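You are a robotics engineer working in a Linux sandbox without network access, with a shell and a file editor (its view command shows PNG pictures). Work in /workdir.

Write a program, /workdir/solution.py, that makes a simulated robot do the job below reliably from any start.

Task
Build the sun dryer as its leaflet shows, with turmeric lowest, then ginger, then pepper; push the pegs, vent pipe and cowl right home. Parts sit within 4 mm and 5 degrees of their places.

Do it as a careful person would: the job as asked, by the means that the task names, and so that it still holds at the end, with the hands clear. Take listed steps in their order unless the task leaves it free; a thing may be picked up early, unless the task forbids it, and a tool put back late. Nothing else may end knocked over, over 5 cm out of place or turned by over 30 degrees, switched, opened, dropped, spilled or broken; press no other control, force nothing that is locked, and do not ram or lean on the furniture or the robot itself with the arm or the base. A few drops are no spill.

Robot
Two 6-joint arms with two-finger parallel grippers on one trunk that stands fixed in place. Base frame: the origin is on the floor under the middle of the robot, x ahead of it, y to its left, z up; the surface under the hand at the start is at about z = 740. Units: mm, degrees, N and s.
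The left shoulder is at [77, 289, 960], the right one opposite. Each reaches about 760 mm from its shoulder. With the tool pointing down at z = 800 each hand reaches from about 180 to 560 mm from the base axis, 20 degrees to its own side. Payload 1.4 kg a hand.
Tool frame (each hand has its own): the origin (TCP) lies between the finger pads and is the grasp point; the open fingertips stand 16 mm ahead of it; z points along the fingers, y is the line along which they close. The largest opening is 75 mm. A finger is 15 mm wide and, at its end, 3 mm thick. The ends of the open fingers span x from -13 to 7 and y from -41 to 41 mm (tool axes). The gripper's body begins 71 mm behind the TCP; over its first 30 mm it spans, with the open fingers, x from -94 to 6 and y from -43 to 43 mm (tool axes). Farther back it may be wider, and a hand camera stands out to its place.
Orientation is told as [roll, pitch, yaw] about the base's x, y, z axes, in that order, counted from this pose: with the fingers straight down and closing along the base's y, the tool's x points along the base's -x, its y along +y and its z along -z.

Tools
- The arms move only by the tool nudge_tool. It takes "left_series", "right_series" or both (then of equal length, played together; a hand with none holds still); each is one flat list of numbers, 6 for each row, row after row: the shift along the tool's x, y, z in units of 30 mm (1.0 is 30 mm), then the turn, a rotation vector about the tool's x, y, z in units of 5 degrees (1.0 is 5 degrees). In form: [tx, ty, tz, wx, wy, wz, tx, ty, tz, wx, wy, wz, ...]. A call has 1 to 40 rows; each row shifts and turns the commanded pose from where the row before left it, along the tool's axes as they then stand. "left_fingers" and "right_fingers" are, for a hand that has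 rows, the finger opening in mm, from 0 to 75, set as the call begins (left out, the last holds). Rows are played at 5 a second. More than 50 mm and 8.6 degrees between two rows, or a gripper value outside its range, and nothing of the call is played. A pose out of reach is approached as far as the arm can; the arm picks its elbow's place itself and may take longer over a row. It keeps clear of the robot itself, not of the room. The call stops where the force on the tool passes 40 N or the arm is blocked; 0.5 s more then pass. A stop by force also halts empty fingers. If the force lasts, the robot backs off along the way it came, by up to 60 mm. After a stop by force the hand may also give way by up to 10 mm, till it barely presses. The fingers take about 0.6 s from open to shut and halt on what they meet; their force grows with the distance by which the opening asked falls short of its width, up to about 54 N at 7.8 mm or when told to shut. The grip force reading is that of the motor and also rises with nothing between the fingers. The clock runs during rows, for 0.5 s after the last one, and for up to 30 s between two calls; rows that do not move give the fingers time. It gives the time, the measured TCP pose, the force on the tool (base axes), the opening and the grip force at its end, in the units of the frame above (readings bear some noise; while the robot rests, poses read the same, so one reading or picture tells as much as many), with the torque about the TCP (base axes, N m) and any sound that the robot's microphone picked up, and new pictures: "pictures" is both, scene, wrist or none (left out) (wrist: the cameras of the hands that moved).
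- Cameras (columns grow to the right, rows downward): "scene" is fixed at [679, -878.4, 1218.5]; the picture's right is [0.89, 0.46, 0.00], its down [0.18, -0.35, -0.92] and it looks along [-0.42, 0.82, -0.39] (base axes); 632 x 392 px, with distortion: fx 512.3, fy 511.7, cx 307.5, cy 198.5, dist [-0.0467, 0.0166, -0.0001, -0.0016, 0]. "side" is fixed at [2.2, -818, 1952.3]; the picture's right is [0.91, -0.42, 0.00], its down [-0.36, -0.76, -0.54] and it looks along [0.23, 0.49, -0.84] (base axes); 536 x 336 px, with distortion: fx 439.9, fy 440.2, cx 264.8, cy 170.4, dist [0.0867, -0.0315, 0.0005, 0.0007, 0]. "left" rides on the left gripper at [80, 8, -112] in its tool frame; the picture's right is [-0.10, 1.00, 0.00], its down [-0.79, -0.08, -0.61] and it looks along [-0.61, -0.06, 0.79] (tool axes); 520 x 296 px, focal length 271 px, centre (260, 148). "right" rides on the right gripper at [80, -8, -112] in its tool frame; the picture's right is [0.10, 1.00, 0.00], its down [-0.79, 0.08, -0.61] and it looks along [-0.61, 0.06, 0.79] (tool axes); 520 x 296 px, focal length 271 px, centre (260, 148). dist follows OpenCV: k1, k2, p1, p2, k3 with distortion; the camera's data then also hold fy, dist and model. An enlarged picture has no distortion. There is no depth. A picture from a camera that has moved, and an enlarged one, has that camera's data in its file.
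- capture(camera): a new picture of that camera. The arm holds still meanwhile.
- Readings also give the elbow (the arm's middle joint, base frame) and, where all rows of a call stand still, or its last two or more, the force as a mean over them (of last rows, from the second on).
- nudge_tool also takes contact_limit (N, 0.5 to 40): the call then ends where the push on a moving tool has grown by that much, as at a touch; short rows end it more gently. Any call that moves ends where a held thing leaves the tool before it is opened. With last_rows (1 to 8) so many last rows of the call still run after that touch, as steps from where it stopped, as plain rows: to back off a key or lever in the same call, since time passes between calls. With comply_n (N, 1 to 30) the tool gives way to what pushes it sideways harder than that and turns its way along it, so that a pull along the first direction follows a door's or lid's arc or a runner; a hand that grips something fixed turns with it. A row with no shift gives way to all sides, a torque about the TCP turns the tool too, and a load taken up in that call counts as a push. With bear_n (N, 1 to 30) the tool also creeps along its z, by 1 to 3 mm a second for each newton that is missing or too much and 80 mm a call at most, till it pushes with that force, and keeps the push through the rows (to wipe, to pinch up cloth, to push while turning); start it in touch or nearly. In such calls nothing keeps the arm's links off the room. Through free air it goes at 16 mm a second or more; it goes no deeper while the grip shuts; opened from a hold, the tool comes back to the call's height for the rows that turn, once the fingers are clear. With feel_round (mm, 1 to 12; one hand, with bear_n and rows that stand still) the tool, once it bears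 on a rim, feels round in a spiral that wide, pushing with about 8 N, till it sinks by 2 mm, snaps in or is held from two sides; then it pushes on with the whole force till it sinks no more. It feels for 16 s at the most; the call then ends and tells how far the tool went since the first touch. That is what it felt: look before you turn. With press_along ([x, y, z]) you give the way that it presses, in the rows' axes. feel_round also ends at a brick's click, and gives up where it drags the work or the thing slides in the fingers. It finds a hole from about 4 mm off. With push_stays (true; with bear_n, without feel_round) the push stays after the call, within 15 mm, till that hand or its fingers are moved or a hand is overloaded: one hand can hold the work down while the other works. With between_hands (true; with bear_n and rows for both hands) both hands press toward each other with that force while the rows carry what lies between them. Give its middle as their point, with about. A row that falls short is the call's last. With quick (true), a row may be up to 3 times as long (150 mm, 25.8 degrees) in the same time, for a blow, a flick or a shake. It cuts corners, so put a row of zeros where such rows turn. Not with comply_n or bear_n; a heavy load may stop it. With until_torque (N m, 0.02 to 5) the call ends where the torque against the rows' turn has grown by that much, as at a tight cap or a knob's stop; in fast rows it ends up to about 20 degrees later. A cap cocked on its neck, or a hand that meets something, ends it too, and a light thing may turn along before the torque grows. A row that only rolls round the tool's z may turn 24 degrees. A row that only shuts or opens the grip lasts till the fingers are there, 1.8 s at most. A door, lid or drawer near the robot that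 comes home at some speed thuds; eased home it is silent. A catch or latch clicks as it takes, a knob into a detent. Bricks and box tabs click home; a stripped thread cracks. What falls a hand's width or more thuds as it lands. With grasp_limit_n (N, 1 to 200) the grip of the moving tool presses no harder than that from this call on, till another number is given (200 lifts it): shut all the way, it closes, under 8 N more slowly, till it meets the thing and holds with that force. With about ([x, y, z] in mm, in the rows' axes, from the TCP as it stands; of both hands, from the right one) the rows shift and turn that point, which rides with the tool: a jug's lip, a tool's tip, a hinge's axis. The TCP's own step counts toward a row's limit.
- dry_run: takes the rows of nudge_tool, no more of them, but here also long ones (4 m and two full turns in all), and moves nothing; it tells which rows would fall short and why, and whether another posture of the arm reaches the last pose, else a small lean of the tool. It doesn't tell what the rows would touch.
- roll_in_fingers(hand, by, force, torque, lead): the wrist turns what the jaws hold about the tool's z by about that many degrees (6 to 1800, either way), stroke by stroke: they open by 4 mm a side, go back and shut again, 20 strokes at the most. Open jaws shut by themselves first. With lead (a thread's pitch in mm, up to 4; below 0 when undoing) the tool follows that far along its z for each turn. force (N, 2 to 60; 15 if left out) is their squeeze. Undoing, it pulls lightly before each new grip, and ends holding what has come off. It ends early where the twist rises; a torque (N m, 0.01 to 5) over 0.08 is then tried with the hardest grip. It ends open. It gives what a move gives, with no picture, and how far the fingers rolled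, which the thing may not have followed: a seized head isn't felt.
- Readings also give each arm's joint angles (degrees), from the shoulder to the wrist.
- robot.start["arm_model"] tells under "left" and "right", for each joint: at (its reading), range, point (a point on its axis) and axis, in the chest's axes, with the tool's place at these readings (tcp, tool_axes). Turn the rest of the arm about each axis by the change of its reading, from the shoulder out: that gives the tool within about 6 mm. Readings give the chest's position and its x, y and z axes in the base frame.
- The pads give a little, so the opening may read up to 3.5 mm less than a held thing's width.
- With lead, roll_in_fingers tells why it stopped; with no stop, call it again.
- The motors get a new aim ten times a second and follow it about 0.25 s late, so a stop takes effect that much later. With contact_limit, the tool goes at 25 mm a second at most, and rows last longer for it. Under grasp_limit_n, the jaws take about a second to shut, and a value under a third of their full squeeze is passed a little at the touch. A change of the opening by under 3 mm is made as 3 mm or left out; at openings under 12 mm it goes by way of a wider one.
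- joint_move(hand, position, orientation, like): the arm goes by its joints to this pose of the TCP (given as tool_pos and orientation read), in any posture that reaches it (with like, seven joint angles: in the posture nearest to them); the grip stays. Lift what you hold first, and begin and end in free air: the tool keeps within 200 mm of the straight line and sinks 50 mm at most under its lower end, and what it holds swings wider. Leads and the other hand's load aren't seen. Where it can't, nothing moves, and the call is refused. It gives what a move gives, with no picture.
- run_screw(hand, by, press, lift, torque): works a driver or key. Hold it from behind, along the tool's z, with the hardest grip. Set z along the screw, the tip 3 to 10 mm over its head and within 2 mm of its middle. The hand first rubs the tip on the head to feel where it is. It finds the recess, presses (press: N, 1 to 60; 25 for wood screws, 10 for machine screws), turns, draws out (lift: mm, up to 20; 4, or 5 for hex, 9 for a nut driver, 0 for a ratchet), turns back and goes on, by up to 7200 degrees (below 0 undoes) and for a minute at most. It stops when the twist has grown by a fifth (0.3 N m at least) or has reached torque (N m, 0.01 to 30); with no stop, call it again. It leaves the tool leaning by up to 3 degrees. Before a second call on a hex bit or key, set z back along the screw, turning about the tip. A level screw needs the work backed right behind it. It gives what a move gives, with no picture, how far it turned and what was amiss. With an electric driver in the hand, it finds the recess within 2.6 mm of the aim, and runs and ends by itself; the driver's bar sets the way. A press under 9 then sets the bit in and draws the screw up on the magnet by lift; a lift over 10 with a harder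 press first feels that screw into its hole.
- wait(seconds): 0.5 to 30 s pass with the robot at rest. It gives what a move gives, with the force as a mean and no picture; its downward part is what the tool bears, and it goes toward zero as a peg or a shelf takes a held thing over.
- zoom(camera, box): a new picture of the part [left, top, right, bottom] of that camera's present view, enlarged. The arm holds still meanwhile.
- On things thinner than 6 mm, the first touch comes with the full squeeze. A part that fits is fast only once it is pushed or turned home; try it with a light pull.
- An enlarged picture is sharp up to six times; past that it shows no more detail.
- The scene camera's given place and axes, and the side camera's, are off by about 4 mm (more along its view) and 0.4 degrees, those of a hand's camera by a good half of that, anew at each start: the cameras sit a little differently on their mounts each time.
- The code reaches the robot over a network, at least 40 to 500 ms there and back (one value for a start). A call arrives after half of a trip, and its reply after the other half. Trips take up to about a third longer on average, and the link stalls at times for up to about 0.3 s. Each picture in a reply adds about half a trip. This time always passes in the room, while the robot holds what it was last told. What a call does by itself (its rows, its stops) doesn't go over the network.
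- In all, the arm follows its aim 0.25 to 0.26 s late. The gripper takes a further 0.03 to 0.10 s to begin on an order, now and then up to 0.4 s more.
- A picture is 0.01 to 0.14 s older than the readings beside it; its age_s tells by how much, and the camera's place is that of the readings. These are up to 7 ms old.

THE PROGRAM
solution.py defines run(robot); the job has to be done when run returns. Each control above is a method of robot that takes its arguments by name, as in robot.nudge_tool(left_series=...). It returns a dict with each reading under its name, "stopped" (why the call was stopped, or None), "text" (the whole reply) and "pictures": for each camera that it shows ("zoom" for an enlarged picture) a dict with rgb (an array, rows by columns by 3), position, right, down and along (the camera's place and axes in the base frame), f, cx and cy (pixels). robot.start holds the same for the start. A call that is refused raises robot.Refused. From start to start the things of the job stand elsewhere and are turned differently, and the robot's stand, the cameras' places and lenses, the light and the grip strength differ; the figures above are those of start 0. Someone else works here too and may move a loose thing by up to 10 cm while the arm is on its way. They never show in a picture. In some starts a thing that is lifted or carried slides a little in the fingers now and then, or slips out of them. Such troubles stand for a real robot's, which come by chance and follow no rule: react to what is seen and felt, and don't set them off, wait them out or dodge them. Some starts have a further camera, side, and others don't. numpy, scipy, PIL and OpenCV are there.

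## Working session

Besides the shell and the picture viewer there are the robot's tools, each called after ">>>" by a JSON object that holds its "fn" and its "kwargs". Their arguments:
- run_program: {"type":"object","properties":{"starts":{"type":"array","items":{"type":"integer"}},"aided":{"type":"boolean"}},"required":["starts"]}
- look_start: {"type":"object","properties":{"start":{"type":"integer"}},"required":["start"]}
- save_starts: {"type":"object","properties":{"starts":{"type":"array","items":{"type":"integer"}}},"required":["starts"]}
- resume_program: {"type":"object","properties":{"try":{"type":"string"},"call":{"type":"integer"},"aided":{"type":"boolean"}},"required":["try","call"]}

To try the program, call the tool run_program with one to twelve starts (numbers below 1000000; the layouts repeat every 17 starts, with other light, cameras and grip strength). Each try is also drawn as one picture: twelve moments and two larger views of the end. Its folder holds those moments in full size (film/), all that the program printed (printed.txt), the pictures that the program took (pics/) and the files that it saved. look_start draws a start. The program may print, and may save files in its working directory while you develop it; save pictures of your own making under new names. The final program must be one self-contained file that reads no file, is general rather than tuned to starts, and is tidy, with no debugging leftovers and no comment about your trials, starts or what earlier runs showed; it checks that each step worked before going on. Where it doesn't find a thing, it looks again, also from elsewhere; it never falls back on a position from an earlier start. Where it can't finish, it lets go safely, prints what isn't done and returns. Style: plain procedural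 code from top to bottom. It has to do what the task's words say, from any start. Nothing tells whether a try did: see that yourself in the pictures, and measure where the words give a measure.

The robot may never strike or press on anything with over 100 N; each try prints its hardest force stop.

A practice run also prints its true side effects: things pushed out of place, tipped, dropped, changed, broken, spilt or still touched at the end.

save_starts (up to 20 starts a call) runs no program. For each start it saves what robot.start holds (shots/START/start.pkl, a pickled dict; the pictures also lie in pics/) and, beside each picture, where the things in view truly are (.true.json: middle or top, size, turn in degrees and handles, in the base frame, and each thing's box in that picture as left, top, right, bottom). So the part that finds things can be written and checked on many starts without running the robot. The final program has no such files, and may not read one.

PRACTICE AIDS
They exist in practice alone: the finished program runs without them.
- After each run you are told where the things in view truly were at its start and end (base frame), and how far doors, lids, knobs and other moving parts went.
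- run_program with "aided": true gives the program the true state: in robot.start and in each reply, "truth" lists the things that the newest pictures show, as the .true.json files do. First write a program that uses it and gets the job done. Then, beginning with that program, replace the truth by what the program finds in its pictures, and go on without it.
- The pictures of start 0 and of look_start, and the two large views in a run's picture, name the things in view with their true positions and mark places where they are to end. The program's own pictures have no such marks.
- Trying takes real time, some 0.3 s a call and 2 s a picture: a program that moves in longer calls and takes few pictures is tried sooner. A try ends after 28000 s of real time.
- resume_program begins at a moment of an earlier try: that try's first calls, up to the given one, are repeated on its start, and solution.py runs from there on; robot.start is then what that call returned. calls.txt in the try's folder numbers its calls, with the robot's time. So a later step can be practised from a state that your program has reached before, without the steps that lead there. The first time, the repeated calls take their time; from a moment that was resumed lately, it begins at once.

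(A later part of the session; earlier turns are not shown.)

>>> {"fn": "run_program", "kwargs": {"starts": [129,132,136,137,138,140,142,143], "aided": true}}

```text
start 129: the program ran to its end; ended at 1121 s after 808 calls; force stops 0; side effects: none; picture: runs/039_start129/film.png
truly, at the start (base frame, mm): slate dryer base middle [467.0, -3.0, 760.0], turned 24.0 degrees; dryer side middle [571.0, -191.0, 832.0], turned -80.0 degrees; dryer side middle [579.0, -240.0, 832.0], turned 100.0 degrees; black back panel middle [591.0, -304.0, 814.0], turned 10.0 degrees; turmeric tray middle [289.0, 273.0, 749.0], turned 171.0 degrees; ginger tray middle [453.0, 269.0, 749.0], turned -91.0 degrees; pepper tray middle [521.0, 457.0, 749.0], turned 135.0 degrees; framed front pane middle [599.0, -353.0, 814.0], turned 10.0 degrees; glazed dryer roof middle [300.0, -329.0, 754.0], turned 94.0 degrees; roof peg middle [332.0, 165.0, 747.0], turned 99.0 degrees; roof peg middle [260.0, 59.0, 747.0], turned -168.0 degrees; black vent pipe middle [576.0, 185.0, 754.0], turned -75.0 degrees; vent cowl middle [568.0, 308.0, 754.0], turned 57.0 degrees; panel holder middle [585.0, -270.0, 756.0], turned -80.0 degrees
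truly, at the end (base frame, mm): slate dryer base middle [472.0, 6.0, 760.0], turned 26.0 degrees; dryer side middle [540.0, 38.0, 840.0], turned -154.0 degrees; dryer side middle [405.0, -28.0, 840.0], turned 26.0 degrees; black back panel middle [498.0, -47.0, 822.0], turned 26.0 degrees; turmeric tray middle [470.0, 9.0, 799.0], turned -154.0 degrees; ginger tray middle [470.0, 8.0, 831.0], turned 26.0 degrees; pepper tray middle [471.0, 7.0, 863.0], turned -155.0 degrees; framed front pane middle [448.0, 57.0, 822.0], turned 26.0 degrees; glazed dryer roof middle [472.0, 5.0, 899.0], turned -154.0 degrees; roof peg middle [393.0, -34.0, 904.0], turned 29.0 degrees; roof peg middle [547.0, 42.0, 904.0], turned -154.0 degrees; black vent pipe middle [472.0, 5.0, 926.0], turned -155.0 degrees; vent cowl middle [472.0, 5.0, 958.0], turned 23.0 degrees; red handwheel middle [310.0, 625.0, 748.0], turned -90.0 degrees; press spindle middle [495.0, 645.0, 785.0], turned -90.0 degrees; press beam middle [400.0, 695.0, 750.0], turned -90.0 degrees
The dryer is built.
setbacks 1 cpu 59

start 132: the program ran to its end; ended at 1342 s after 548 calls; force stops 0; side effects: none; picture: runs/039_start132/film.png
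truly, at the start (base frame, mm): slate dryer base middle [480.0, -173.0, 760.0], turned -84.0 degrees; dryer side middle [575.0, -391.0, 832.0], turned -84.0 degrees; dryer side middle [580.0, -441.0, 832.0], turned 96.0 degrees; black back panel middle [587.0, -506.0, 814.0], turned 6.0 degrees; turmeric tray middle [281.0, 64.0, 749.0], turned -27.0 degrees; ginger tray middle [457.0, 67.0, 749.0], turned -92.0 degrees; pepper tray middle [391.0, 298.0, 749.0], turned -106.0 degrees; framed front pane middle [592.0, -556.0, 814.0], turned 6.0 degrees; glazed dryer roof middle [386.0, -447.0, 754.0], turned -80.0 degrees; roof peg middle [273.0, -159.0, 747.0], turned -80.0 degrees; roof peg middle [272.0, -264.0, 747.0], turned -123.0 degrees; black vent pipe middle [565.0, 11.0, 754.0], turned -173.0 degrees; vent cowl middle [548.0, 217.0, 754.0], turned -33.0 degrees; panel holder middle [583.0, -471.0, 756.0], turned -84.0 degrees; red handwheel middle [310.0, 425.0, 748.0], turned -90.0 degrees; sun dryer leaflet middle [735.0, -3.0, 873.0], turned -95.0 degrees
truly, at the end (base frame, mm): slate dryer base middle [480.0, -173.0, 760.0], turned -84.0 degrees; dryer side middle [488.0, -247.0, 840.0], turned 96.0 degrees; dryer side middle [473.0, -98.0, 840.0], turned -84.0 degrees; black back panel middle [537.0, -166.0, 822.0], turned 96.0 degrees; turmeric tray middle [281.0, 64.0, 749.0], turned -27.0 degrees; ginger tray middle [457.0, 67.0, 749.0], turned -92.0 degrees; pepper tray middle [391.0, 298.0, 749.0], turned -106.0 degrees; framed front pane middle [592.0, -555.0, 814.0], turned 6.0 degrees; glazed dryer roof middle [386.0, -447.0, 754.0], turned -80.0 degrees; roof peg middle [273.0, -159.0, 747.0], turned -80.0 degrees; roof peg middle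 [272.0, -264.0, 747.0], turned -123.0 degrees; black vent pipe middle [333.0, -139.0, 754.0], turned -89.0 degrees; vent cowl middle [273.0, -63.0, 754.0], turned -111.0 degrees; red handwheel middle [310.0, 425.0, 748.0], turned -90.0 degrees; wing nut middle [315.0, 515.0, 749.0], turned -120.0 degrees; press beam middle [400.0, 495.0, 750.0], turned -90.0 degrees
Stopped: not found: back
Not done: back, turmeric, ginger, pepper, pane, roof, peg 1, peg 2, pipe, cowl
setbacks 6 cpu 193

start 136: the program ran to its end; ended at 820 s after 609 calls; force stops 0; side effects: none; picture: runs/039_start136/film.png
truly, at the start (base frame, mm): slate dryer base middle [401.0, -89.0, 760.0], turned -98.0 degrees; dryer side middle [540.0, -285.0, 832.0], turned -101.0 degrees; dryer side middle [530.0, -334.0, 832.0], turned 79.0 degrees; black back panel middle [518.0, -398.0, 814.0], turned -11.0 degrees; turmeric tray middle [212.0, 137.0, 749.0], turned -102.0 degrees; ginger tray middle [360.0, 134.0, 749.0], turned -81.0 degrees; pepper tray middle [348.0, 360.0, 749.0], turned -43.0 degrees; framed front pane middle [509.0, -447.0, 814.0], turned -11.0 degrees; glazed dryer roof middle [281.0, -374.0, 754.0], turned -64.0 degrees; roof peg middle [216.0, -66.0, 747.0], turned 131.0 degrees; roof peg middle [183.0, -1.0, 747.0], turned -157.0 degrees; black vent pipe middle [563.0, 43.0, 754.0], turned -92.0 degrees; vent cowl middle [476.0, 101.0, 754.0], turned -147.0 degrees; panel holder middle [525.0, -363.0, 756.0], turned -101.0 degrees; sun dryer leaflet middle [711.0, 12.0, 873.0], turned -90.0 degrees
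truly, at the end (base frame, mm): slate dryer base middle [401.0, -89.0, 760.0], turned -98.0 degrees; dryer side middle [411.0, -15.0, 840.0], turned -98.0 degrees; dryer side middle [391.0, -163.0, 840.0], turned 82.0 degrees; black back panel middle [459.0, -96.0, 822.0], turned 82.0 degrees; turmeric tray middle [402.0, -89.0, 799.0], turned 82.0 degrees; ginger tray middle [402.0, -89.0, 831.0], turned -97.0 degrees; pepper tray middle [403.0, -89.0, 863.0], turned -97.0 degrees; framed front pane middle [344.0, -81.0, 822.0], turned 82.0 degrees; glazed dryer roof middle [401.0, -88.0, 899.0], turned -97.0 degrees; roof peg middle [412.0, -6.0, 904.0], turned -97.0 degrees; roof peg middle [390.0, -171.0, 904.0], turned 82.0 degrees; black vent pipe middle [401.0, -88.0, 926.0], turned 143.0 degrees; vent cowl middle [401.0, -88.0, 958.0], turned -125.0 degrees; press spindle middle [445.0, 545.0, 785.0], turned -90.0 degrees; red handwheel middle [260.0, 525.0, 748.0], turned -90.0 degrees; brass column middle [445.0, 605.0, 792.0], turned -90.0 degrees
The dryer is built.
setbacks 0 cpu 51

start 137: the program ran to its end; ended at 1069 s after 711 calls; force stops 0; side effects: none; picture: runs/039_start137/film.png
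truly, at the start (base frame, mm): slate dryer base middle [485.0, -80.0, 760.0], turned 69.0 degrees; dryer side middle [609.0, -291.0, 832.0], turned -112.0 degrees; dryer side middle [590.0, -338.0, 832.0], turned 68.0 degrees; black back panel middle [566.0, -398.0, 814.0], turned -22.0 degrees; turmeric tray middle [337.0, 176.0, 749.0], turned 162.0 degrees; ginger tray middle [501.0, 157.0, 749.0], turned -86.0 degrees; pepper tray middle [385.0, 371.0, 749.0], turned 82.0 degrees; framed front pane middle [547.0, -444.0, 814.0], turned -22.0 degrees; glazed dryer roof middle [356.0, -403.0, 754.0], turned -97.0 degrees; roof peg middle [291.0, 32.0, 747.0], turned 11.0 degrees; roof peg middle [318.0, -119.0, 747.0], turned -176.0 degrees; black vent pipe middle [617.0, 193.0, 754.0], turned -61.0 degrees; vent cowl middle [601.0, 283.0, 754.0], turned -101.0 degrees; panel holder middle [579.0, -365.0, 756.0], turned -112.0 degrees; red handwheel middle [360.0, 525.0, 748.0], turned -90.0 degrees; press spindle middle [545.0, 545.0, 785.0], turned -90.0 degrees
truly, at the end (base frame, mm): slate dryer base middle [485.0, -80.0, 760.0], turned 69.0 degrees; dryer side middle [512.0, -10.0, 840.0], turned -111.0 degrees; dryer side middle [459.0, -150.0, 840.0], turned 70.0 degrees; black back panel middle [540.0, -100.0, 822.0], turned 70.0 degrees; turmeric tray middle [487.0, -80.0, 799.0], turned 69.0 degrees; ginger tray middle [486.0, -80.0, 831.0], turned -111.0 degrees; pepper tray middle [489.0, -82.0, 863.0], turned -111.0 degrees; framed front pane middle [431.0, -59.0, 822.0], turned 70.0 degrees; glazed dryer roof middle [485.0, -79.0, 899.0], turned -111.0 degrees; roof peg middle [456.0, -157.0, 904.0], turned 68.0 degrees; roof peg middle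 [515.0, -1.0, 904.0], turned -108.0 degrees; black vent pipe middle [485.0, -79.0, 926.0], turned -171.0 degrees; vent cowl middle [485.0, -79.0, 958.0], turned -136.0 degrees; red handwheel middle [360.0, 525.0, 748.0], turned -90.0 degrees; press spindle middle [545.0, 545.0, 785.0], turned -90.0 degrees; press beam middle [450.0, 595.0, 750.0], turned -90.0 degrees
The dryer is built.
setbacks 1 cpu 56

start 138: the program ran to its end; ended at 1531 s after 797 calls; force stops 0; side effects: none; picture: runs/039_start138/film.png
truly, at the start (base frame, mm): slate dryer base middle [447.0, 26.0, 760.0], turned -93.0 degrees; dryer side middle [508.0, -221.0, 832.0], turned -97.0 degrees; dryer side middle [502.0, -270.0, 832.0], turned 83.0 degrees; black back panel middle [494.0, -335.0, 814.0], turned -7.0 degrees; turmeric tray middle [254.0, 191.0, 749.0], turned -92.0 degrees; ginger tray middle [404.0, 273.0, 749.0], turned -66.0 degrees; pepper tray middle [488.0, 483.0, 749.0], turned 107.0 degrees; framed front pane middle [487.0, -385.0, 814.0], turned -7.0 degrees; glazed dryer roof middle [302.0, -246.0, 754.0], turned -87.0 degrees; roof peg middle [309.0, 57.0, 747.0], turned -73.0 degrees; roof peg middle [313.0, -101.0, 747.0], turned 173.0 degrees; black vent pipe middle [541.0, 249.0, 754.0], turned 5.0 degrees; vent cowl middle [571.0, 352.0, 754.0], turned -89.0 degrees; panel holder middle [498.0, -300.0, 756.0], turned -97.0 degrees
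truly, at the end (base frame, mm): slate dryer base middle [447.0, 26.0, 760.0], turned -93.0 degrees; dryer side middle [451.0, 101.0, 840.0], turned -93.0 degrees; dryer side middle [444.0, -49.0, 840.0], turned 87.0 degrees; black back panel middle [505.0, 24.0, 822.0], turned 87.0 degrees; turmeric tray middle [449.0, 26.0, 799.0], turned 87.0 degrees; ginger tray middle [448.0, 25.0, 831.0], turned -93.0 degrees; pepper tray middle [449.0, 26.0, 863.0], turned 87.0 degrees; framed front pane middle [390.0, 29.0, 822.0], turned 87.0 degrees; glazed dryer roof middle [448.0, 26.0, 899.0], turned -93.0 degrees; roof peg middle [451.0, 109.0, 904.0], turned -93.0 degrees; roof peg middle [442.0, -71.0, 904.0], turned 87.0 degrees; black vent pipe middle [541.0, 249.0, 754.0], turned 5.0 degrees; vent cowl middle [571.0, 352.0, 754.0], turned -89.0 degrees; red handwheel middle [310.0, 625.0, 748.0], turned -90.0 degrees; press spindle middle [495.0, 645.0, 785.0], turned -90.0 degrees; panel holder middle [498.0, -300.0, 756.0], turned -97.0 degrees
Stopped: no grasp was found that serves both where it lies and where it goes
Not done: peg 2, pipe, cowl
setbacks 6 cpu 179

start 140: the program ran to its end; ended at 1126 s after 785 calls; force stops 0; side effects: none; picture: runs/039_start140/film.png
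truly, at the start (base frame, mm): slate dryer base middle [424.0, -133.0, 760.0], turned -97.0 degrees; dryer side middle [495.0, -321.0, 832.0], turned -87.0 degrees; dryer side middle [497.0, -371.0, 832.0], turned 93.0 degrees; black back panel middle [500.0, -436.0, 814.0], turned 3.0 degrees; turmeric tray middle [223.0, 107.0, 749.0], turned 101.0 degrees; ginger tray middle [367.0, 94.0, 749.0], turned -89.0 degrees; pepper tray middle [349.0, 278.0, 749.0], turned -163.0 degrees; framed front pane middle [503.0, -486.0, 814.0], turned 3.0 degrees; glazed dryer roof middle [309.0, -409.0, 754.0], turned -90.0 degrees; roof peg middle [267.0, -177.0, 747.0], turned -29.0 degrees; roof peg middle [221.0, -254.0, 747.0], turned 23.0 degrees; black vent pipe middle [531.0, 45.0, 754.0], turned -74.0 degrees; vent cowl middle [501.0, 218.0, 754.0], turned 146.0 degrees; panel holder middle [498.0, -401.0, 756.0], turned -87.0 degrees; sun dryer leaflet middle [682.0, -36.0, 873.0], turned -91.0 degrees; red handwheel middle [260.0, 475.0, 748.0], turned -90.0 degrees
truly, at the end (base frame, mm): slate dryer base middle [424.0, -133.0, 760.0], turned -97.0 degrees; dryer side middle [434.0, -59.0, 840.0], turned -97.0 degrees; dryer side middle [414.0, -207.0, 840.0], turned 83.0 degrees; black back panel middle [482.0, -140.0, 822.0], turned 82.0 degrees; turmeric tray middle [426.0, -133.0, 799.0], turned 83.0 degrees; ginger tray middle [426.0, -134.0, 831.0], turned -97.0 degrees; pepper tray middle [425.0, -132.0, 863.0], turned 83.0 degrees; framed front pane middle [367.0, -126.0, 822.0], turned 83.0 degrees; glazed dryer roof middle [423.0, -132.0, 899.0], turned -97.0 degrees; roof peg middle [434.0, -50.0, 904.0], turned -95.0 degrees; roof peg middle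 [413.0, -215.0, 904.0], turned 83.0 degrees; black vent pipe middle [423.0, -132.0, 926.0], turned 128.0 degrees; vent cowl middle [423.0, -132.0, 958.0], turned 139.0 degrees; press spindle middle [445.0, 495.0, 785.0], turned -90.0 degrees; brass column middle [445.0, 555.0, 792.0], turned -90.0 degrees; red handwheel middle [260.0, 475.0, 748.0], turned -90.0 degrees
The dryer is built.
setbacks 1 cpu 62

start 142: the program ran to its end; ended at 1045 s after 749 calls; force stops 0; side effects: none; picture: runs/039_start142/film.png
truly, at the start (base frame, mm): slate dryer base middle [467.0, -128.0, 760.0], turned -34.0 degrees; dryer side middle [559.0, -345.0, 832.0], turned -84.0 degrees; dryer side middle [565.0, -395.0, 832.0], turned 96.0 degrees; black back panel middle [572.0, -460.0, 814.0], turned 6.0 degrees; turmeric tray middle [293.0, 117.0, 749.0], turned -77.0 degrees; ginger tray middle [475.0, 120.0, 749.0], turned -102.0 degrees; pepper tray middle [427.0, 342.0, 749.0], turned 91.0 degrees; framed front pane middle [577.0, -509.0, 814.0], turned 6.0 degrees; glazed dryer roof middle [310.0, -409.0, 754.0], turned -99.0 degrees; roof peg middle [233.0, -72.0, 747.0], turned 174.0 degrees; roof peg middle [275.0, -223.0, 747.0], turned -150.0 degrees; black vent pipe middle [584.0, 166.0, 754.0], turned 33.0 degrees; vent cowl middle [577.0, 301.0, 754.0], turned -60.0 degrees; red handwheel middle [310.0, 475.0, 748.0], turned -90.0 degrees; wing nut middle [315.0, 565.0, 749.0], turned -120.0 degrees; press beam middle [400.0, 545.0, 750.0], turned -90.0 degrees
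truly, at the end (base frame, mm): slate dryer base middle [467.0, -128.0, 760.0], turned -34.0 degrees; dryer side middle [529.0, -170.0, 840.0], turned 146.0 degrees; dryer side middle [404.0, -86.0, 840.0], turned -34.0 degrees; black back panel middle [434.0, -176.0, 822.0], turned -34.0 degrees; turmeric tray middle [467.0, -129.0, 799.0], turned -34.0 degrees; ginger tray middle [468.0, -128.0, 831.0], turned -34.0 degrees; pepper tray middle [467.0, -130.0, 863.0], turned -34.0 degrees; framed front pane middle [499.0, -80.0, 822.0], turned -34.0 degrees; glazed dryer roof middle [467.0, -127.0, 899.0], turned -34.0 degrees; roof peg middle [536.0, -174.0, 904.0], turned 146.0 degrees; roof peg middle [397.0, -81.0, 904.0], turned -34.0 degrees; black vent pipe middle [467.0, -127.0, 926.0], turned -94.0 degrees; vent cowl middle [467.0, -127.0, 958.0], turned -94.0 degrees; red handwheel middle [310.0, 475.0, 748.0], turned -90.0 degrees; wing nut middle [315.0, 565.0, 749.0], turned -120.0 degrees; press spindle middle [495.0, 495.0, 785.0], turned -90.0 degrees
The dryer is built.
setbacks 1 cpu 60

start 143: the program ran to its end; ended at 997 s after 619 calls; force stops 0; side effects: none; picture: runs/039_start143/film.png
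truly, at the start (base frame, mm): slate dryer base middle [474.0, -126.0, 760.0], turned 167.0 degrees; dryer side middle [511.0, -311.0, 832.0], turned -72.0 degrees; dryer side middle [526.0, -359.0, 832.0], turned 108.0 degrees; black back panel middle [545.0, -421.0, 814.0], turned 18.0 degrees; turmeric tray middle [284.0, 105.0, 749.0], turned -85.0 degrees; ginger tray middle [419.0, 106.0, 749.0], turned -81.0 degrees; pepper tray middle [397.0, 346.0, 749.0], turned 38.0 degrees; framed front pane middle [560.0, -469.0, 814.0], turned 18.0 degrees; glazed dryer roof middle [293.0, -420.0, 754.0], turned -94.0 degrees; roof peg middle [294.0, -54.0, 747.0], turned -147.0 degrees; roof peg middle [234.0, -209.0, 747.0], turned -96.0 degrees; black vent pipe middle [567.0, 45.0, 754.0], turned 13.0 degrees; vent cowl middle [538.0, 123.0, 754.0], turned -55.0 degrees; panel holder middle [535.0, -387.0, 756.0], turned -72.0 degrees; red handwheel middle [310.0, 475.0, 748.0], turned -90.0 degrees; press spindle middle [495.0, 495.0, 785.0], turned -90.0 degrees
truly, at the end (base frame, mm): slate dryer base middle [474.0, -126.0, 760.0], turned 167.0 degrees; dryer side middle [548.0, -142.0, 840.0], turned 167.0 degrees; dryer side middle [401.0, -109.0, 840.0], turned -13.0 degrees; black back panel middle [463.0, -182.0, 822.0], turned -12.0 degrees; turmeric tray middle [474.0, -125.0, 799.0], turned -12.0 degrees; ginger tray middle [475.0, -126.0, 831.0], turned -12.0 degrees; pepper tray middle [475.0, -126.0, 863.0], turned -12.0 degrees; framed front pane middle [488.0, -69.0, 822.0], turned -13.0 degrees; glazed dryer roof middle [475.0, -125.0, 899.0], turned -13.0 degrees; roof peg middle [557.0, -144.0, 904.0], turned 167.0 degrees; roof peg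 middle [393.0, -108.0, 904.0], turned -12.0 degrees; black vent pipe middle [475.0, -125.0, 926.0], turned 138.0 degrees; vent cowl middle [475.0, -125.0, 958.0], turned -82.0 degrees; red handwheel middle [310.0, 475.0, 748.0], turned -90.0 degrees; press spindle middle [495.0, 495.0, 785.0], turned -90.0 degrees; wing nut middle [315.0, 565.0, 749.0], turned -120.0 degrees
The dryer is built.
setbacks 0 cpu 49
```

```bash
cd /workdir; ls runs/039_start129 | grep -v ck_; grep -hE "SETBACK" runs/039_*/log.txt | cut -c1-150; for s in 129 136 137 138 140 142 143; do echo $s; grep -E "pinched|  pinch |truth peg" runs/039_start$s/log.txt | grep -A2 "  pinch " | cut -c1-170 | grep -v "^--"; done
```

```text
calls.txt
film
film.png
log.txt
pics
printed.txt
snap
solution.py
survey_done.pkl
SETBACK peg 2 something holds the arm up
SETBACK back with this grip, the place for the back is out of reach
SETBACK back with this grip, the place for the back is out of reach
SETBACK back no grasp was found that serves both where it lies and where it goes
SETBACK back no grasp was found that serves both where it lies and where it goes
SETBACK back the back slipped out of the fingers
SETBACK back not found: back
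SETBACK pepper the pepper was not where it had been seen
SETBACK peg 2 a pose is out of reach
SETBACK peg 2 no grasp was found that serves both where it lies and where it goes
SETBACK peg 2 the peg 2 was not where it had been seen
SETBACK peg 2 no grasp was found that serves both where it lies and where it goes
SETBACK peg 2 no grasp was found that serves both where it lies and where it goes
SETBACK peg 2 no grasp was found that serves both where it lies and where it goes
SETBACK pane with this grip, the place for the pane is out of reach
SETBACK turmeric the turmeric was not where it had been seen
129
  pinch left 16.17 5.94 1079 [ -3.01  12.87  18.4  104.15 112.92 -21.87]
  pinched 33.10 [0.94 0.9 ] [-0.62  0.05 -0.18  0.05  0.09 -0.02]
    truth peg 1 in base [-75.73  -2.39 164.04] est [-82.71   0.   164.17] yaw 24.00 est 23.30 tilt 90 [897.0, 911.0] [47.0, 14.0, 14.0]
  pinch left 18.45 7.08 123 [ -3.75 -20.02  12.84 -87.24 102.56  38.15]
  pinched 34.10 [0.85 0.99] [-1.22 -0.22 -0.17  0.44  0.58  2.13]
    truth peg 2 in base [ 90.74  -1.58 163.83] est [ 84.2   -0.6  164.31] yaw -154.00 est -152.10 tilt 90 [897.0, 911.0] [47.0, 14.0, 14.0]
136
  pinch left 8.19 6.08 612 [ -3.14 -15.13  16.86 -98.4  100.88  31.82]
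  pinched 33.60 [0.79 0.77] [-0.48 -0.13 -0.25  0.73  0.05  0.37]
    truth peg 1 in base [ 83.1    3.45 163.41] est [ 82.74  -0.1  164.1 ] yaw -97.00 est -97.30 tilt 0 [897.0, 911.0] [47.0, 14.0, 14.0]
  pinch right 10.44 6.09 421 [ -2.75  10.85  19.13 121.81 110.51  -7.73]
  pinched 33.30 [0.93 0.85] [-1.02 -0.19 -0.03  0.69 -0.6   0.02]
    truth peg 2 in base [-82.2    2.01 164.23] est [-82.43  -0.46 164.91] yaw 82.00 est 82.30 tilt 0 [897.0, 911.0] [47.0, 14.0, 14.0]
137
  pinch right 18.98 5.84 378 [ -3.02  10.97  19.05 115.4  113.82 -10.04]
  pinched 32.90 [0.88 0.88] [-0.75  0.42 -0.03  1.07  0.53 -0.37]
    truth peg 1 in base [-80.43  -8.04 163.86] est [-82.83   0.13 164.48] yaw 70.00 est 68.80 tilt 0 [897.0, 911.0] [47.0, 14.0, 14.0]
  pinch left 19.04 6.37 285 [ -3.27 -15.98  15.92 -89.53  93.48  40.71]
  pinched 33.80 [0.85 0.88] [-0.68  0.06 -0.27 -0.97 -0.07  1.95]
    truth peg 2 in base [ 86.74  -8.06 163.47] est [ 84.5   -0.1  164.19] yaw -109.00 est -108.90 tilt 0 [897.0, 911.0] [47.0, 14.0, 14.0]
138
  pinch left 10.30 6.02 401 [ -3.03 -15.56  16.62 -98.76 106.81  29.98]
  pinched 33.60 [0.77 0.97] [-1.02  0.49 -0.54  0.07  0.55  0.59]
    truth peg 1 in base [ 84.37  -4.16 164.15] est [ 82.88  -0.42 164.17] yaw -93.00 est -91.90 tilt 0 [897.0, 911.0] [47.0, 14.0, 14.0]
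140
  pinch right 19.44 6.02 340 [ -2.3   12.28  18.51 106.22 116.46 -22.09]
  pinched 33.30 [0.85 0.84] [-0.58 -0.06 -0.37  0.48  0.22  0.47]
    truth peg 1 in base [-80.84  -2.56 163.83] est [-82.58  -0.2  164.05] yaw 83.00 est 83.00 tilt 90 [897.0, 911.0] [47.0, 14.0, 14.0]
  pinch left 9.25 6.09 517 [  -3.17  -13.54   18.01 -111.24  111.31   14.87]
  pinched 32.90 [0.65 0.96] [-1.1  -0.08 -0.62 -1.06 -0.47 -0.18]
    truth peg 2 in base [ 86.22  -1.95 163.42] est [ 83.62  -0.42 163.44] yaw -97.00 est -97.50 tilt 0 [897.0, 911.0] [47.0, 14.0, 14.0]
142
  pinch right 15.68 5.90 800 [  -2.61  -14.     17.4  -103.25  116.02   23.31]
  pinched 33.60 [0.92 0.84] [-1.28 -0.1  -0.3   0.86 -0.07  0.25]
    truth peg 1 in base [-83.97   2.91 163.6 ] est [-83.43   0.96 164.02] yaw -34.00 est -34.00 tilt 90 [897.0, 911.0] [47.0, 14.0, 14.0]
  pinch right 12.59 6.39 285 [ -3.03  16.08  15.5   88.78  96.42 -42.29]
  pinched 33.80 [0.83 0.91] [-0.29 -0.42 -0.36 -1.55  0.15  0.05]
    truth peg 2 in base [ 83.28   2.21 164.04] est [ 82.9    1.02 164.45] yaw 146.00 est 146.00 tilt 90 [897.0, 911.0] [47.0, 14.0, 14.0]
143
  pinch right 7.83 5.92 678 [  -2.23  -13.78   16.74 -110.43  123.29   13.  ]
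  pinched 33.70 [0.95] [-0.83 -0.2  -0.17  0.73  0.53  1.39]
    truth peg 1 in base [-82.17  -0.33 164.33] est [-82.81  -1.15 164.04] yaw -12.00 est -11.20 tilt 0 [897.0, 911.0] [47.0, 14.0, 14.0]
  pinch right 12.71 6.66 130 [ -2.94  15.33  16.77 106.9  -97.62  48.06]
  pinched 33.70 [0.84 0.91] [-1.11  0.35 -0.13  1.1  -0.51  0.03]
    truth peg 2 in base [ 85.89  -0.39 163.55] est [ 84.16  -0.21 163.94] yaw 167.00 est 167.30 tilt 90 [897.0, 911.0] [47.0, 14.0, 14.0]
```

```bash
cd /workdir; cat dev/g.sh; awk '/pinched 33.10/{f=1} f' runs/039_start129/log.txt | grep -vE "snap|fit |zoom|capture|miss" | cut -c1-190 | head -90
```

```text
#!/bin/bash
# usage: g.sh run [from] [to]
sed -n "${2:-1},${3:-99999}{=;p}" /workdir/runs/$1/log.txt | paste -d: - - | grep -E "${P:-SETBACK|PLAN|place|  grip|result|held misfit|pinch|home\?}" | sed -E 's/np.float64\(([0-9]+\.[0-9]{2})[0-9e-]*\)/\1/g; s/ +/ /g' | cut -c1-${C:-150}
  pinched 33.10 [0.94 0.9 ] [-0.62  0.05 -0.18  0.05  0.09 -0.02]
    truth peg 1 in base [-75.73  -2.39 164.04] est [-82.71   0.   164.17] yaw 24.00 est 23.30 tilt 90 [897.0, 911.0] [47.0, 14.0, 14.0]
  home? peg 1 0.44 0.11
PLAN peg 2 left 33.51 base [  -9.      7.35   20.19  116.41 -116.41   20.53]
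== checkpoint peg 2 call 551 cpu 45 wall 784
  [552] 754s nudge_tool left n28 484.1mm pos[355.7, 416.4, 871.9] F[-2.4, -1.0, 0.4] gap24.7 g0.0 left_fingers=25.0
  [553] 756s nudge_tool left n8 115.4mm pos[259.3, 462.5, 832.4] F[-2.8, -2.2, 0.7] gap24.7 g0.0 left_fingers=25.0
  place peg 2 [0.87] (np.float64(0.5820655214330145), np.float64(0.22750836077075667))
    truth peg 2 in base [-31.83 498.22   8.18] est [-37.55 500.6    8.23] yaw -79.00 est -78.90 tilt 0 [740.0, 754.0] [47.0, 14.0, 14.0]
  [556] 758s nudge_tool left n5 49.8mm pos[234.8, 454.0, 790.9] F[0.4, -0.5, 1.0] gap24.7 g0.2 
  place peg 2 [0.83] (np.float64(0.17661279990692577), np.float64(0.2791102399412589))
  [558] 759s nudge_tool left n1 1.1mm pos[235.1, 455.9, 788.8] F[-2.1, -1.3, 1.1] gap24.7 g0.0 
  [559] 760s nudge_tool left n4 18.6mm pos[236.8, 455.0, 770.9] F[-0.7, 0.1, 1.4] gap24.7 g0.0 contact_limit=14
  [560] 761s nudge_tool left n1 2.4mm pos[236.6, 453.0, 770.9] F[0.4, 0.7, -1.2] gap24.7 g0.1 
  [561] 762s nudge_tool left n1 1.7mm pos[234.5, 454.7, 772.7] F[1.2, 0.9, -2.2] gap24.7 g0.1 
  before grip [-1.14  0.3   0.81 -0.31 -0.18  0.21]
  [562] 763s nudge_tool left n3 0.0mm pos[234.1, 455.0, 772.7] F[1.78, 0.37, 0.16] gap16.6 g56.5 grasp_limit_n=200 left_fingers=0.0
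  [563] 765s nudge_tool left n3 17.4mm pos[234.5, 455.1, 789.0] F[3.2, 1.8, -2.2] gap16.6 g57.1 
  [564] 766s nudge_tool left n5 27.9mm pos[235.2, 454.0, 816.2] F[2.7, 1.3, -0.7] gap16.6 g56.6 
  grip peg 2 [0.98 0.87] slid [-1.12  0.27  0.27  0.61  1.29  0.54]
  [567] 773s nudge_tool left n26 488.5mm pos[571.0, 180.0, 935.8] F[1.4, 0.3, -1.3] gap16.6 g56.9 
  [568] 775s nudge_tool left n8 115.7mm pos[582.5, 66.7, 945.6] F[-5.7, 1.6, 0.5] gap16.6 g57.0 
  grip peg 2 [0.99 0.92] slid [ 2.98  0.16 -0.14  0.19 -9.99  0.97]
  doubt 0.93 helper False
  [571] 777s nudge_tool left n5 21.6mm pos[587.5, 67.1, 928.0] F[-5.5, 0.9, -1.1] gap16.6 g57.2 
  [572] 778s nudge_tool left n1 3.1mm pos[585.2, 65.8, 925.9] F[2.7, 0.1, 0.4] gap16.6 g56.4 
  grip peg 2 [0.94 0.84] slid [-0.33  0.5  -0.57  1.15  1.03  0.58]
  doubt 0.87 helper False
  [575] 787s nudge_tool right n39 554.2mm pos[498.5, -34.9, 1011.7] F[1.0, 0.9, 0.0] gap12.2 g0.1 right_fingers=12.0
  grip peg 2 [0.95 0.85 0.81] slid [-0.43  0.18 -0.7   0.25  1.42 -0.02]
  doubt 0.69 helper True
  [579] 796s nudge_tool right n39 552.6mm pos[307.0, -474.5, 1128.1] F[1.7, -0.5, -0.2] gap12.2 g0.0 
    truth peg 2 in base [125.26  -1.91 178.69] est [118.38   0.24 178.76] yaw -156.00 est -156.20 tilt 81 [910.0, 927.0] [47.0, 14.0, 14.0]
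== checkpoint hover peg 2 call 579 cpu 47 wall 832
  [580] 798s nudge_tool left n4 6.2mm pos[586.9, 69.6, 922.7] F[3.8, -0.8, -0.3] gap16.6 g57.3 
  [581] 799s nudge_tool left n3 20.8mm pos[584.3, 65.7, 906.8] F[-0.3, 0.2, 1.8] gap16.6 g56.8 
  [582] 800s nudge_tool left n2 5.2mm pos[581.3, 64.2, 905.6] F[5.5, -1.2, -0.9] gap16.6 g57.0 contact_limit=16
  at [13.77  5.94  0.56] lag 1.14 [ 0.86  1.14  0.56 -0.1   0.02  0.01]
  [583] 801s nudge_tool left n2 5.3mm pos[575.1, 62.0, 906.9] F[4.5, -1.2, -1.0] gap16.6 g56.8 contact_limit=16
  at [10.1   4.35  0.54] lag -1.44 [-0.27 -1.44 -0.26 -0.05  0.11  0.24]
  [584] 802s nudge_tool left n1 2.7mm pos[573.3, 61.0, 906.6] F[-2.0, 1.0, -1.2] gap16.6 g57.2 contact_limit=16
  at [6.43 2.77 0.53] lag 0.50 [-0.08  0.5   0.04 -0.16  0.12 -0.22]
  [585] 803s nudge_tool left n2 7.0mm pos[568.6, 59.2, 906.8] F[3.6, 0.1, -0.5] gap16.6 g56.8 contact_limit=16
  at [0.  0.  0.5] lag 2.44 [-0.25  2.44 -0.2  -0.43  0.1   0.18]
  grip peg 2 [0.97 1.  ] slid [ 2.81  0.26 -0.69  0.19 -9.68 -0.16]
  doubt 0.82 helper False
  lead [-2.57 -1.5  -0.5   0.22 -0.34  0.08]
  [588] 805s nudge_tool left n2 3.0mm pos[569.0, 58.7, 906.1] F[-4.8, 2.8, 0.5] gap16.6 g57.0 
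  [589] 806s nudge_tool left n4 8.0mm pos[571.6, 59.4, 909.8] F[-6.1, 2.2, 1.3] gap16.6 g57.1 
  [590] 808s nudge_tool left n3 16.6mm pos[578.1, 64.4, 909.4] F[-8.5, 1.1, 0.3] gap16.6 g57.3 
  [591] 809s nudge_tool left n2 8.5mm pos[580.6, 66.2, 908.5] F[-8.5, -0.1, 1.9] gap16.6 g57.3 
  [592] 810s nudge_tool left n1 7.1mm pos[581.7, 66.6, 909.2] F[-12.3, -1.4, -0.9] gap16.6 g57.3 
  [593] 810s nudge_tool left n1 3.9mm pos[582.2, 66.6, 909.5] F[-2.6, -1.3, 3.5] gap16.6 g56.8 
  [594] 812s nudge_tool left n3 17.9mm pos[583.3, 71.2, 913.9] F[-6.7, -5.2, -9.9] gap16.6 g57.0 
  [595] 813s nudge_tool left n3 14.7mm pos[583.6, 73.2, 916.3] F[6.0, -7.4, -10.2] gap16.6 g56.5 
  [596] 814s nudge_tool left n2 10.8mm pos[586.6, 73.6, 921.7] F[-8.4, -2.2, -13.3] gap16.6 g57.3 
SETBACK peg 2 something holds the arm up
  [597] 816s nudge_tool left n6 66.3mm pos[592.4, 133.4, 926.0] F[-9.4, -3.9, -10.0] gap16.8 g57.5 
  [598] 822s nudge_tool left n29 533.0mm pos[256.7, 445.3, 821.3] F[0.3, -0.4, 1.0] gap16.8 g57.4 
  grip peg 2 [0.95 0.91] slid [ 0.82 -0.09  0.12 -2.33 -4.27  2.21]
  doubt 1.62 helper False
  [601] 824s nudge_tool left n4 24.1mm pos[235.5, 454.2, 815.6] F[2.4, 1.2, -0.3] gap16.8 g56.9 
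  [602] 825s nudge_tool left n1 1.8mm pos[235.4, 455.6, 816.9] F[2.8, 1.6, -1.9] gap16.8 g56.3 
  grip peg 2 [0.93 0.89] slid [ 0.72 -0.35  0.47 -2.62 -4.44  1.94]
  doubt 1.69 helper False
    truth peg 2 in base [-30.58 499.23  51.89] est [-36.14 501.14  51.19] yaw -78.00 est -78.60 tilt 2 [783.0, 798.0] [47.0, 14.0, 14.0]
== checkpoint hover peg 2 call 604 cpu 48 wall 875
  [605] 827s nudge_tool left n5 29.8mm pos[235.1, 456.0, 788.6] F[-0.6, 0.4, 1.3] gap16.6 g56.7 
  [606] 829s nudge_tool left n4 14.9mm pos[236.1, 455.5, 774.5] F[-2.1, -0.5, 2.4] gap16.6 g57.0 contact_limit=16
  at [0.  0.  0.5] lag 0.53 [-0.07  0.57 -0.63  0.17  0.03  0.13]
  grip peg 2 [0.76 0.93] slid [-0.3  -0.11  1.5  -1.28 -3.34  2.38]
  doubt 1.69 helper False
  lead [ 0.19 -0.68  0.74 -0.16  0.01 -0.12]
  [609] 830s nudge_tool left n3 0.0mm pos[237.3, 455.8, 774.0] F[-2.25, -0.82, 1.16] gap24.7 g0.1 left_fingers=25.0
  [610] 832s nudge_tool left n3 20.5mm pos[237.5, 455.1, 791.3] F[-0.4, -0.5, -2.3] gap24.7 g0.0 
  [611] 833s nudge_tool left n4 24.8mm pos[237.0, 455.7, 817.1] F[0.5, 0.6, -1.6] gap24.7 g0.0 
  result peg 2 [0.84 0.88] (np.float64(1.1958415292835618), np.float64(0.15405037976127162))
    truth peg 2 in base [-29.5  498.95   7.83] est [-34.96 501.62   7.81] yaw -78.00 est -79.00 tilt 0 [740.0, 754.0] [47.0, 14.0, 14.0]
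  lead [ 1.85  0.83 -1.33  0.01 -0.02 -0.47]
  [614] 836s nudge_tool left n7 40.1mm pos[236.4, 454.4, 857.1] F[0.2, -0.9, -1.9] gap24.7 g0.0 contact_limit=20
  [615] 840s nudge_tool left n17 282.0mm pos[298.0, 471.7, 1120.3] F[0.8, 0.3, -0.4] gap24.7 g0.0 
  [617] 847s nudge_tool left n31 90.8mm pos[357.5, 420.4, 1152.3] F[-1.2, 1.1, -3.7] gap11.7 g0.1 left_fingers=12.0
  [619] 850s nudge_tool left n8 114.7mm pos[389.2, 313.4, 1128.6] F[-2.7, 1.8, -2.8] gap11.7 g0.1 left_fingers=12.0
  [621] 852s nudge_tool left n8 86.1mm pos[391.2, 227.2, 1121.9] F[0.9, 0.4, -0.4] gap11.7 g0.0 left_fingers=12.0
  [623] 856s nudge_tool left n16 271.7mm pos[395.1, -30.6, 1065.5] F[-1.6, 2.6, -0.9] gap11.7 g0.1 left_fingers=12.0
  [625] 858s nudge_tool left n7 94.3mm pos[470.4, 20.6, 1080.6] F[0.4, -0.6, 1.7] gap11.7 g0.0 left_fingers=12.0
  [627] 865s nudge_tool left n30 218.8mm pos[334.9, 178.3, 1065.8] F[3.3, -1.2, 2.9] gap11.7 g0.1 left_fingers=12.0
  [629] 870s nudge_tool left n18 169.1mm pos[303.0, 17.2, 1090.0] F[1.5, -0.8, 2.0] gap11.7 g0.0 left_fingers=12.0
  [631] 876s nudge_tool left n26 493.1mm pos[292.8, 468.4, 1116.2] F[1.3, 0.4, 0.5] gap11.7 g0.1 
  [632] 882s nudge_tool right n28 59.9mm pos[332.4, -492.6, 1127.7] F[0.8, -1.5, 2.5] gap12.2 g0.1 right_fingers=12.0
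```

```bash
cd /workdir; awk '/\[567\]/{f=1} /\[588\]/{f=0} f' runs/039_start129/log.txt | grep -E "snap|peg 2|zoom|misfit" | cut -c1-120 | head -60; cat dev/t_snap.py
```

```text
  [569] 775s zoom camera=scene box=[266, 114, 371, 179]
  [570] 775s zoom camera=left box=[114, 31, 315, 146]
    snap 570
    snap 570b
      fit scene f3054 peg 2 m0.98 n44 w3.9 d0.7mm 0.4deg
      fit left f698 peg 2 m0.72 n201 w2.6 d0.4mm 1.6deg
      fit left f698 peg 2 m0.76 n177 w5.9 d3.0mm 7.8deg
      fit scene f3054 peg 2 m0.39 n44 w1.3 d0.7mm 0.3deg
      fit scene f3054 peg 2 m0.99 n44 w24.2 d1.3mm 2.8deg
      fit left f698 peg 2 m0.92 n216 w7.3 d1.5mm 8.5deg
  grip peg 2 [0.99 0.92] slid [ 2.98  0.16 -0.14  0.19 -9.99  0.97]
  [573] 778s zoom camera=scene box=[265, 119, 370, 184]
  [574] 778s zoom camera=left box=[126, 57, 312, 163]
    snap 574
    snap 574b
      fit scene f3058 peg 2 m0.94 n125 w3.7 d1.5mm 9.6deg
      fit left f757 peg 2 m0.84 n250 w2.2 d2.5mm 1.7deg
  grip peg 2 [0.94 0.84] slid [-0.33  0.5  -0.57  1.15  1.03  0.58]
  [576] 787s zoom camera=scene box=[265, 120, 370, 185]
  [577] 787s zoom camera=left box=[126, 59, 313, 166]
  [578] 787s zoom camera=right box=[186, 33, 320, 109]
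    snap 578
    snap 578b
    snap 578bb
      fit scene f3058 peg 2 m0.95 n127 w3.8 d0.2mm 2.5deg
      fit left f750 peg 2 m0.85 n246 w2.0 d2.7mm 1.5deg
      fit right f1052 peg 2 m0.81 n296 w2.2 d1.1mm 1.3deg
  grip peg 2 [0.95 0.85 0.81] slid [-0.43  0.18 -0.7   0.25  1.42 -0.02]
    truth peg 2 in base [125.26  -1.91 178.69] est [118.38   0.24 178.76] yaw -156.00 est -156.20 tilt 81 [910.0, 927.0]
== checkpoint hover peg 2 call 579 cpu 47 wall 832
  [586] 803s zoom camera=scene box=[269, 123, 375, 188]
  [587] 803s zoom camera=left box=[143, 69, 330, 175]
    snap 587
    snap 587b
      fit scene f3049 peg 2 m1.00 n19 w3.8 d0.3mm 0.2deg
      fit left f754 peg 2 m0.69 n52 w3.3 d0.3mm 3.0deg
      fit left f754 peg 2 m0.97 n56 w6.2 d2.6mm 11.0deg
      fit scene f3049 peg 2 m1.00 n13 w1.5 d1.9mm 0.2deg
  grip peg 2 [0.97 1.  ] slid [ 2.81  0.26 -0.69  0.19 -9.68 -0.16]
  held misfit 3.90 11.03
from tools import *
run=sys.argv[1];ims=[];lab=[]
for k in sys.argv[2:]:
    raw=k.endswith('r');k=k.rstrip('r')
    d,pic,names=pickle.load(open(f'/workdir/runs/{run}/snap/{k}.pkl','rb'));W.clear();W.update(d)
    s=620/pic['rgb'].shape[1]
    ims.append(cv2.resize((255*(pic['rgb']/255.)**.7).astype(np.uint8),None,fx=s,fy=s,interpolation=cv2.INTER_CUBIC) if raw else overlay(pic,None,s,.7));lab.append(k)
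sheet(ims,2,labels=lab)
```

```bash
cd /workdir; python3 dev/t_snap.py 039_start129 574br 574b 578bb 587b 587br 570br
```

```text
(no output)
```

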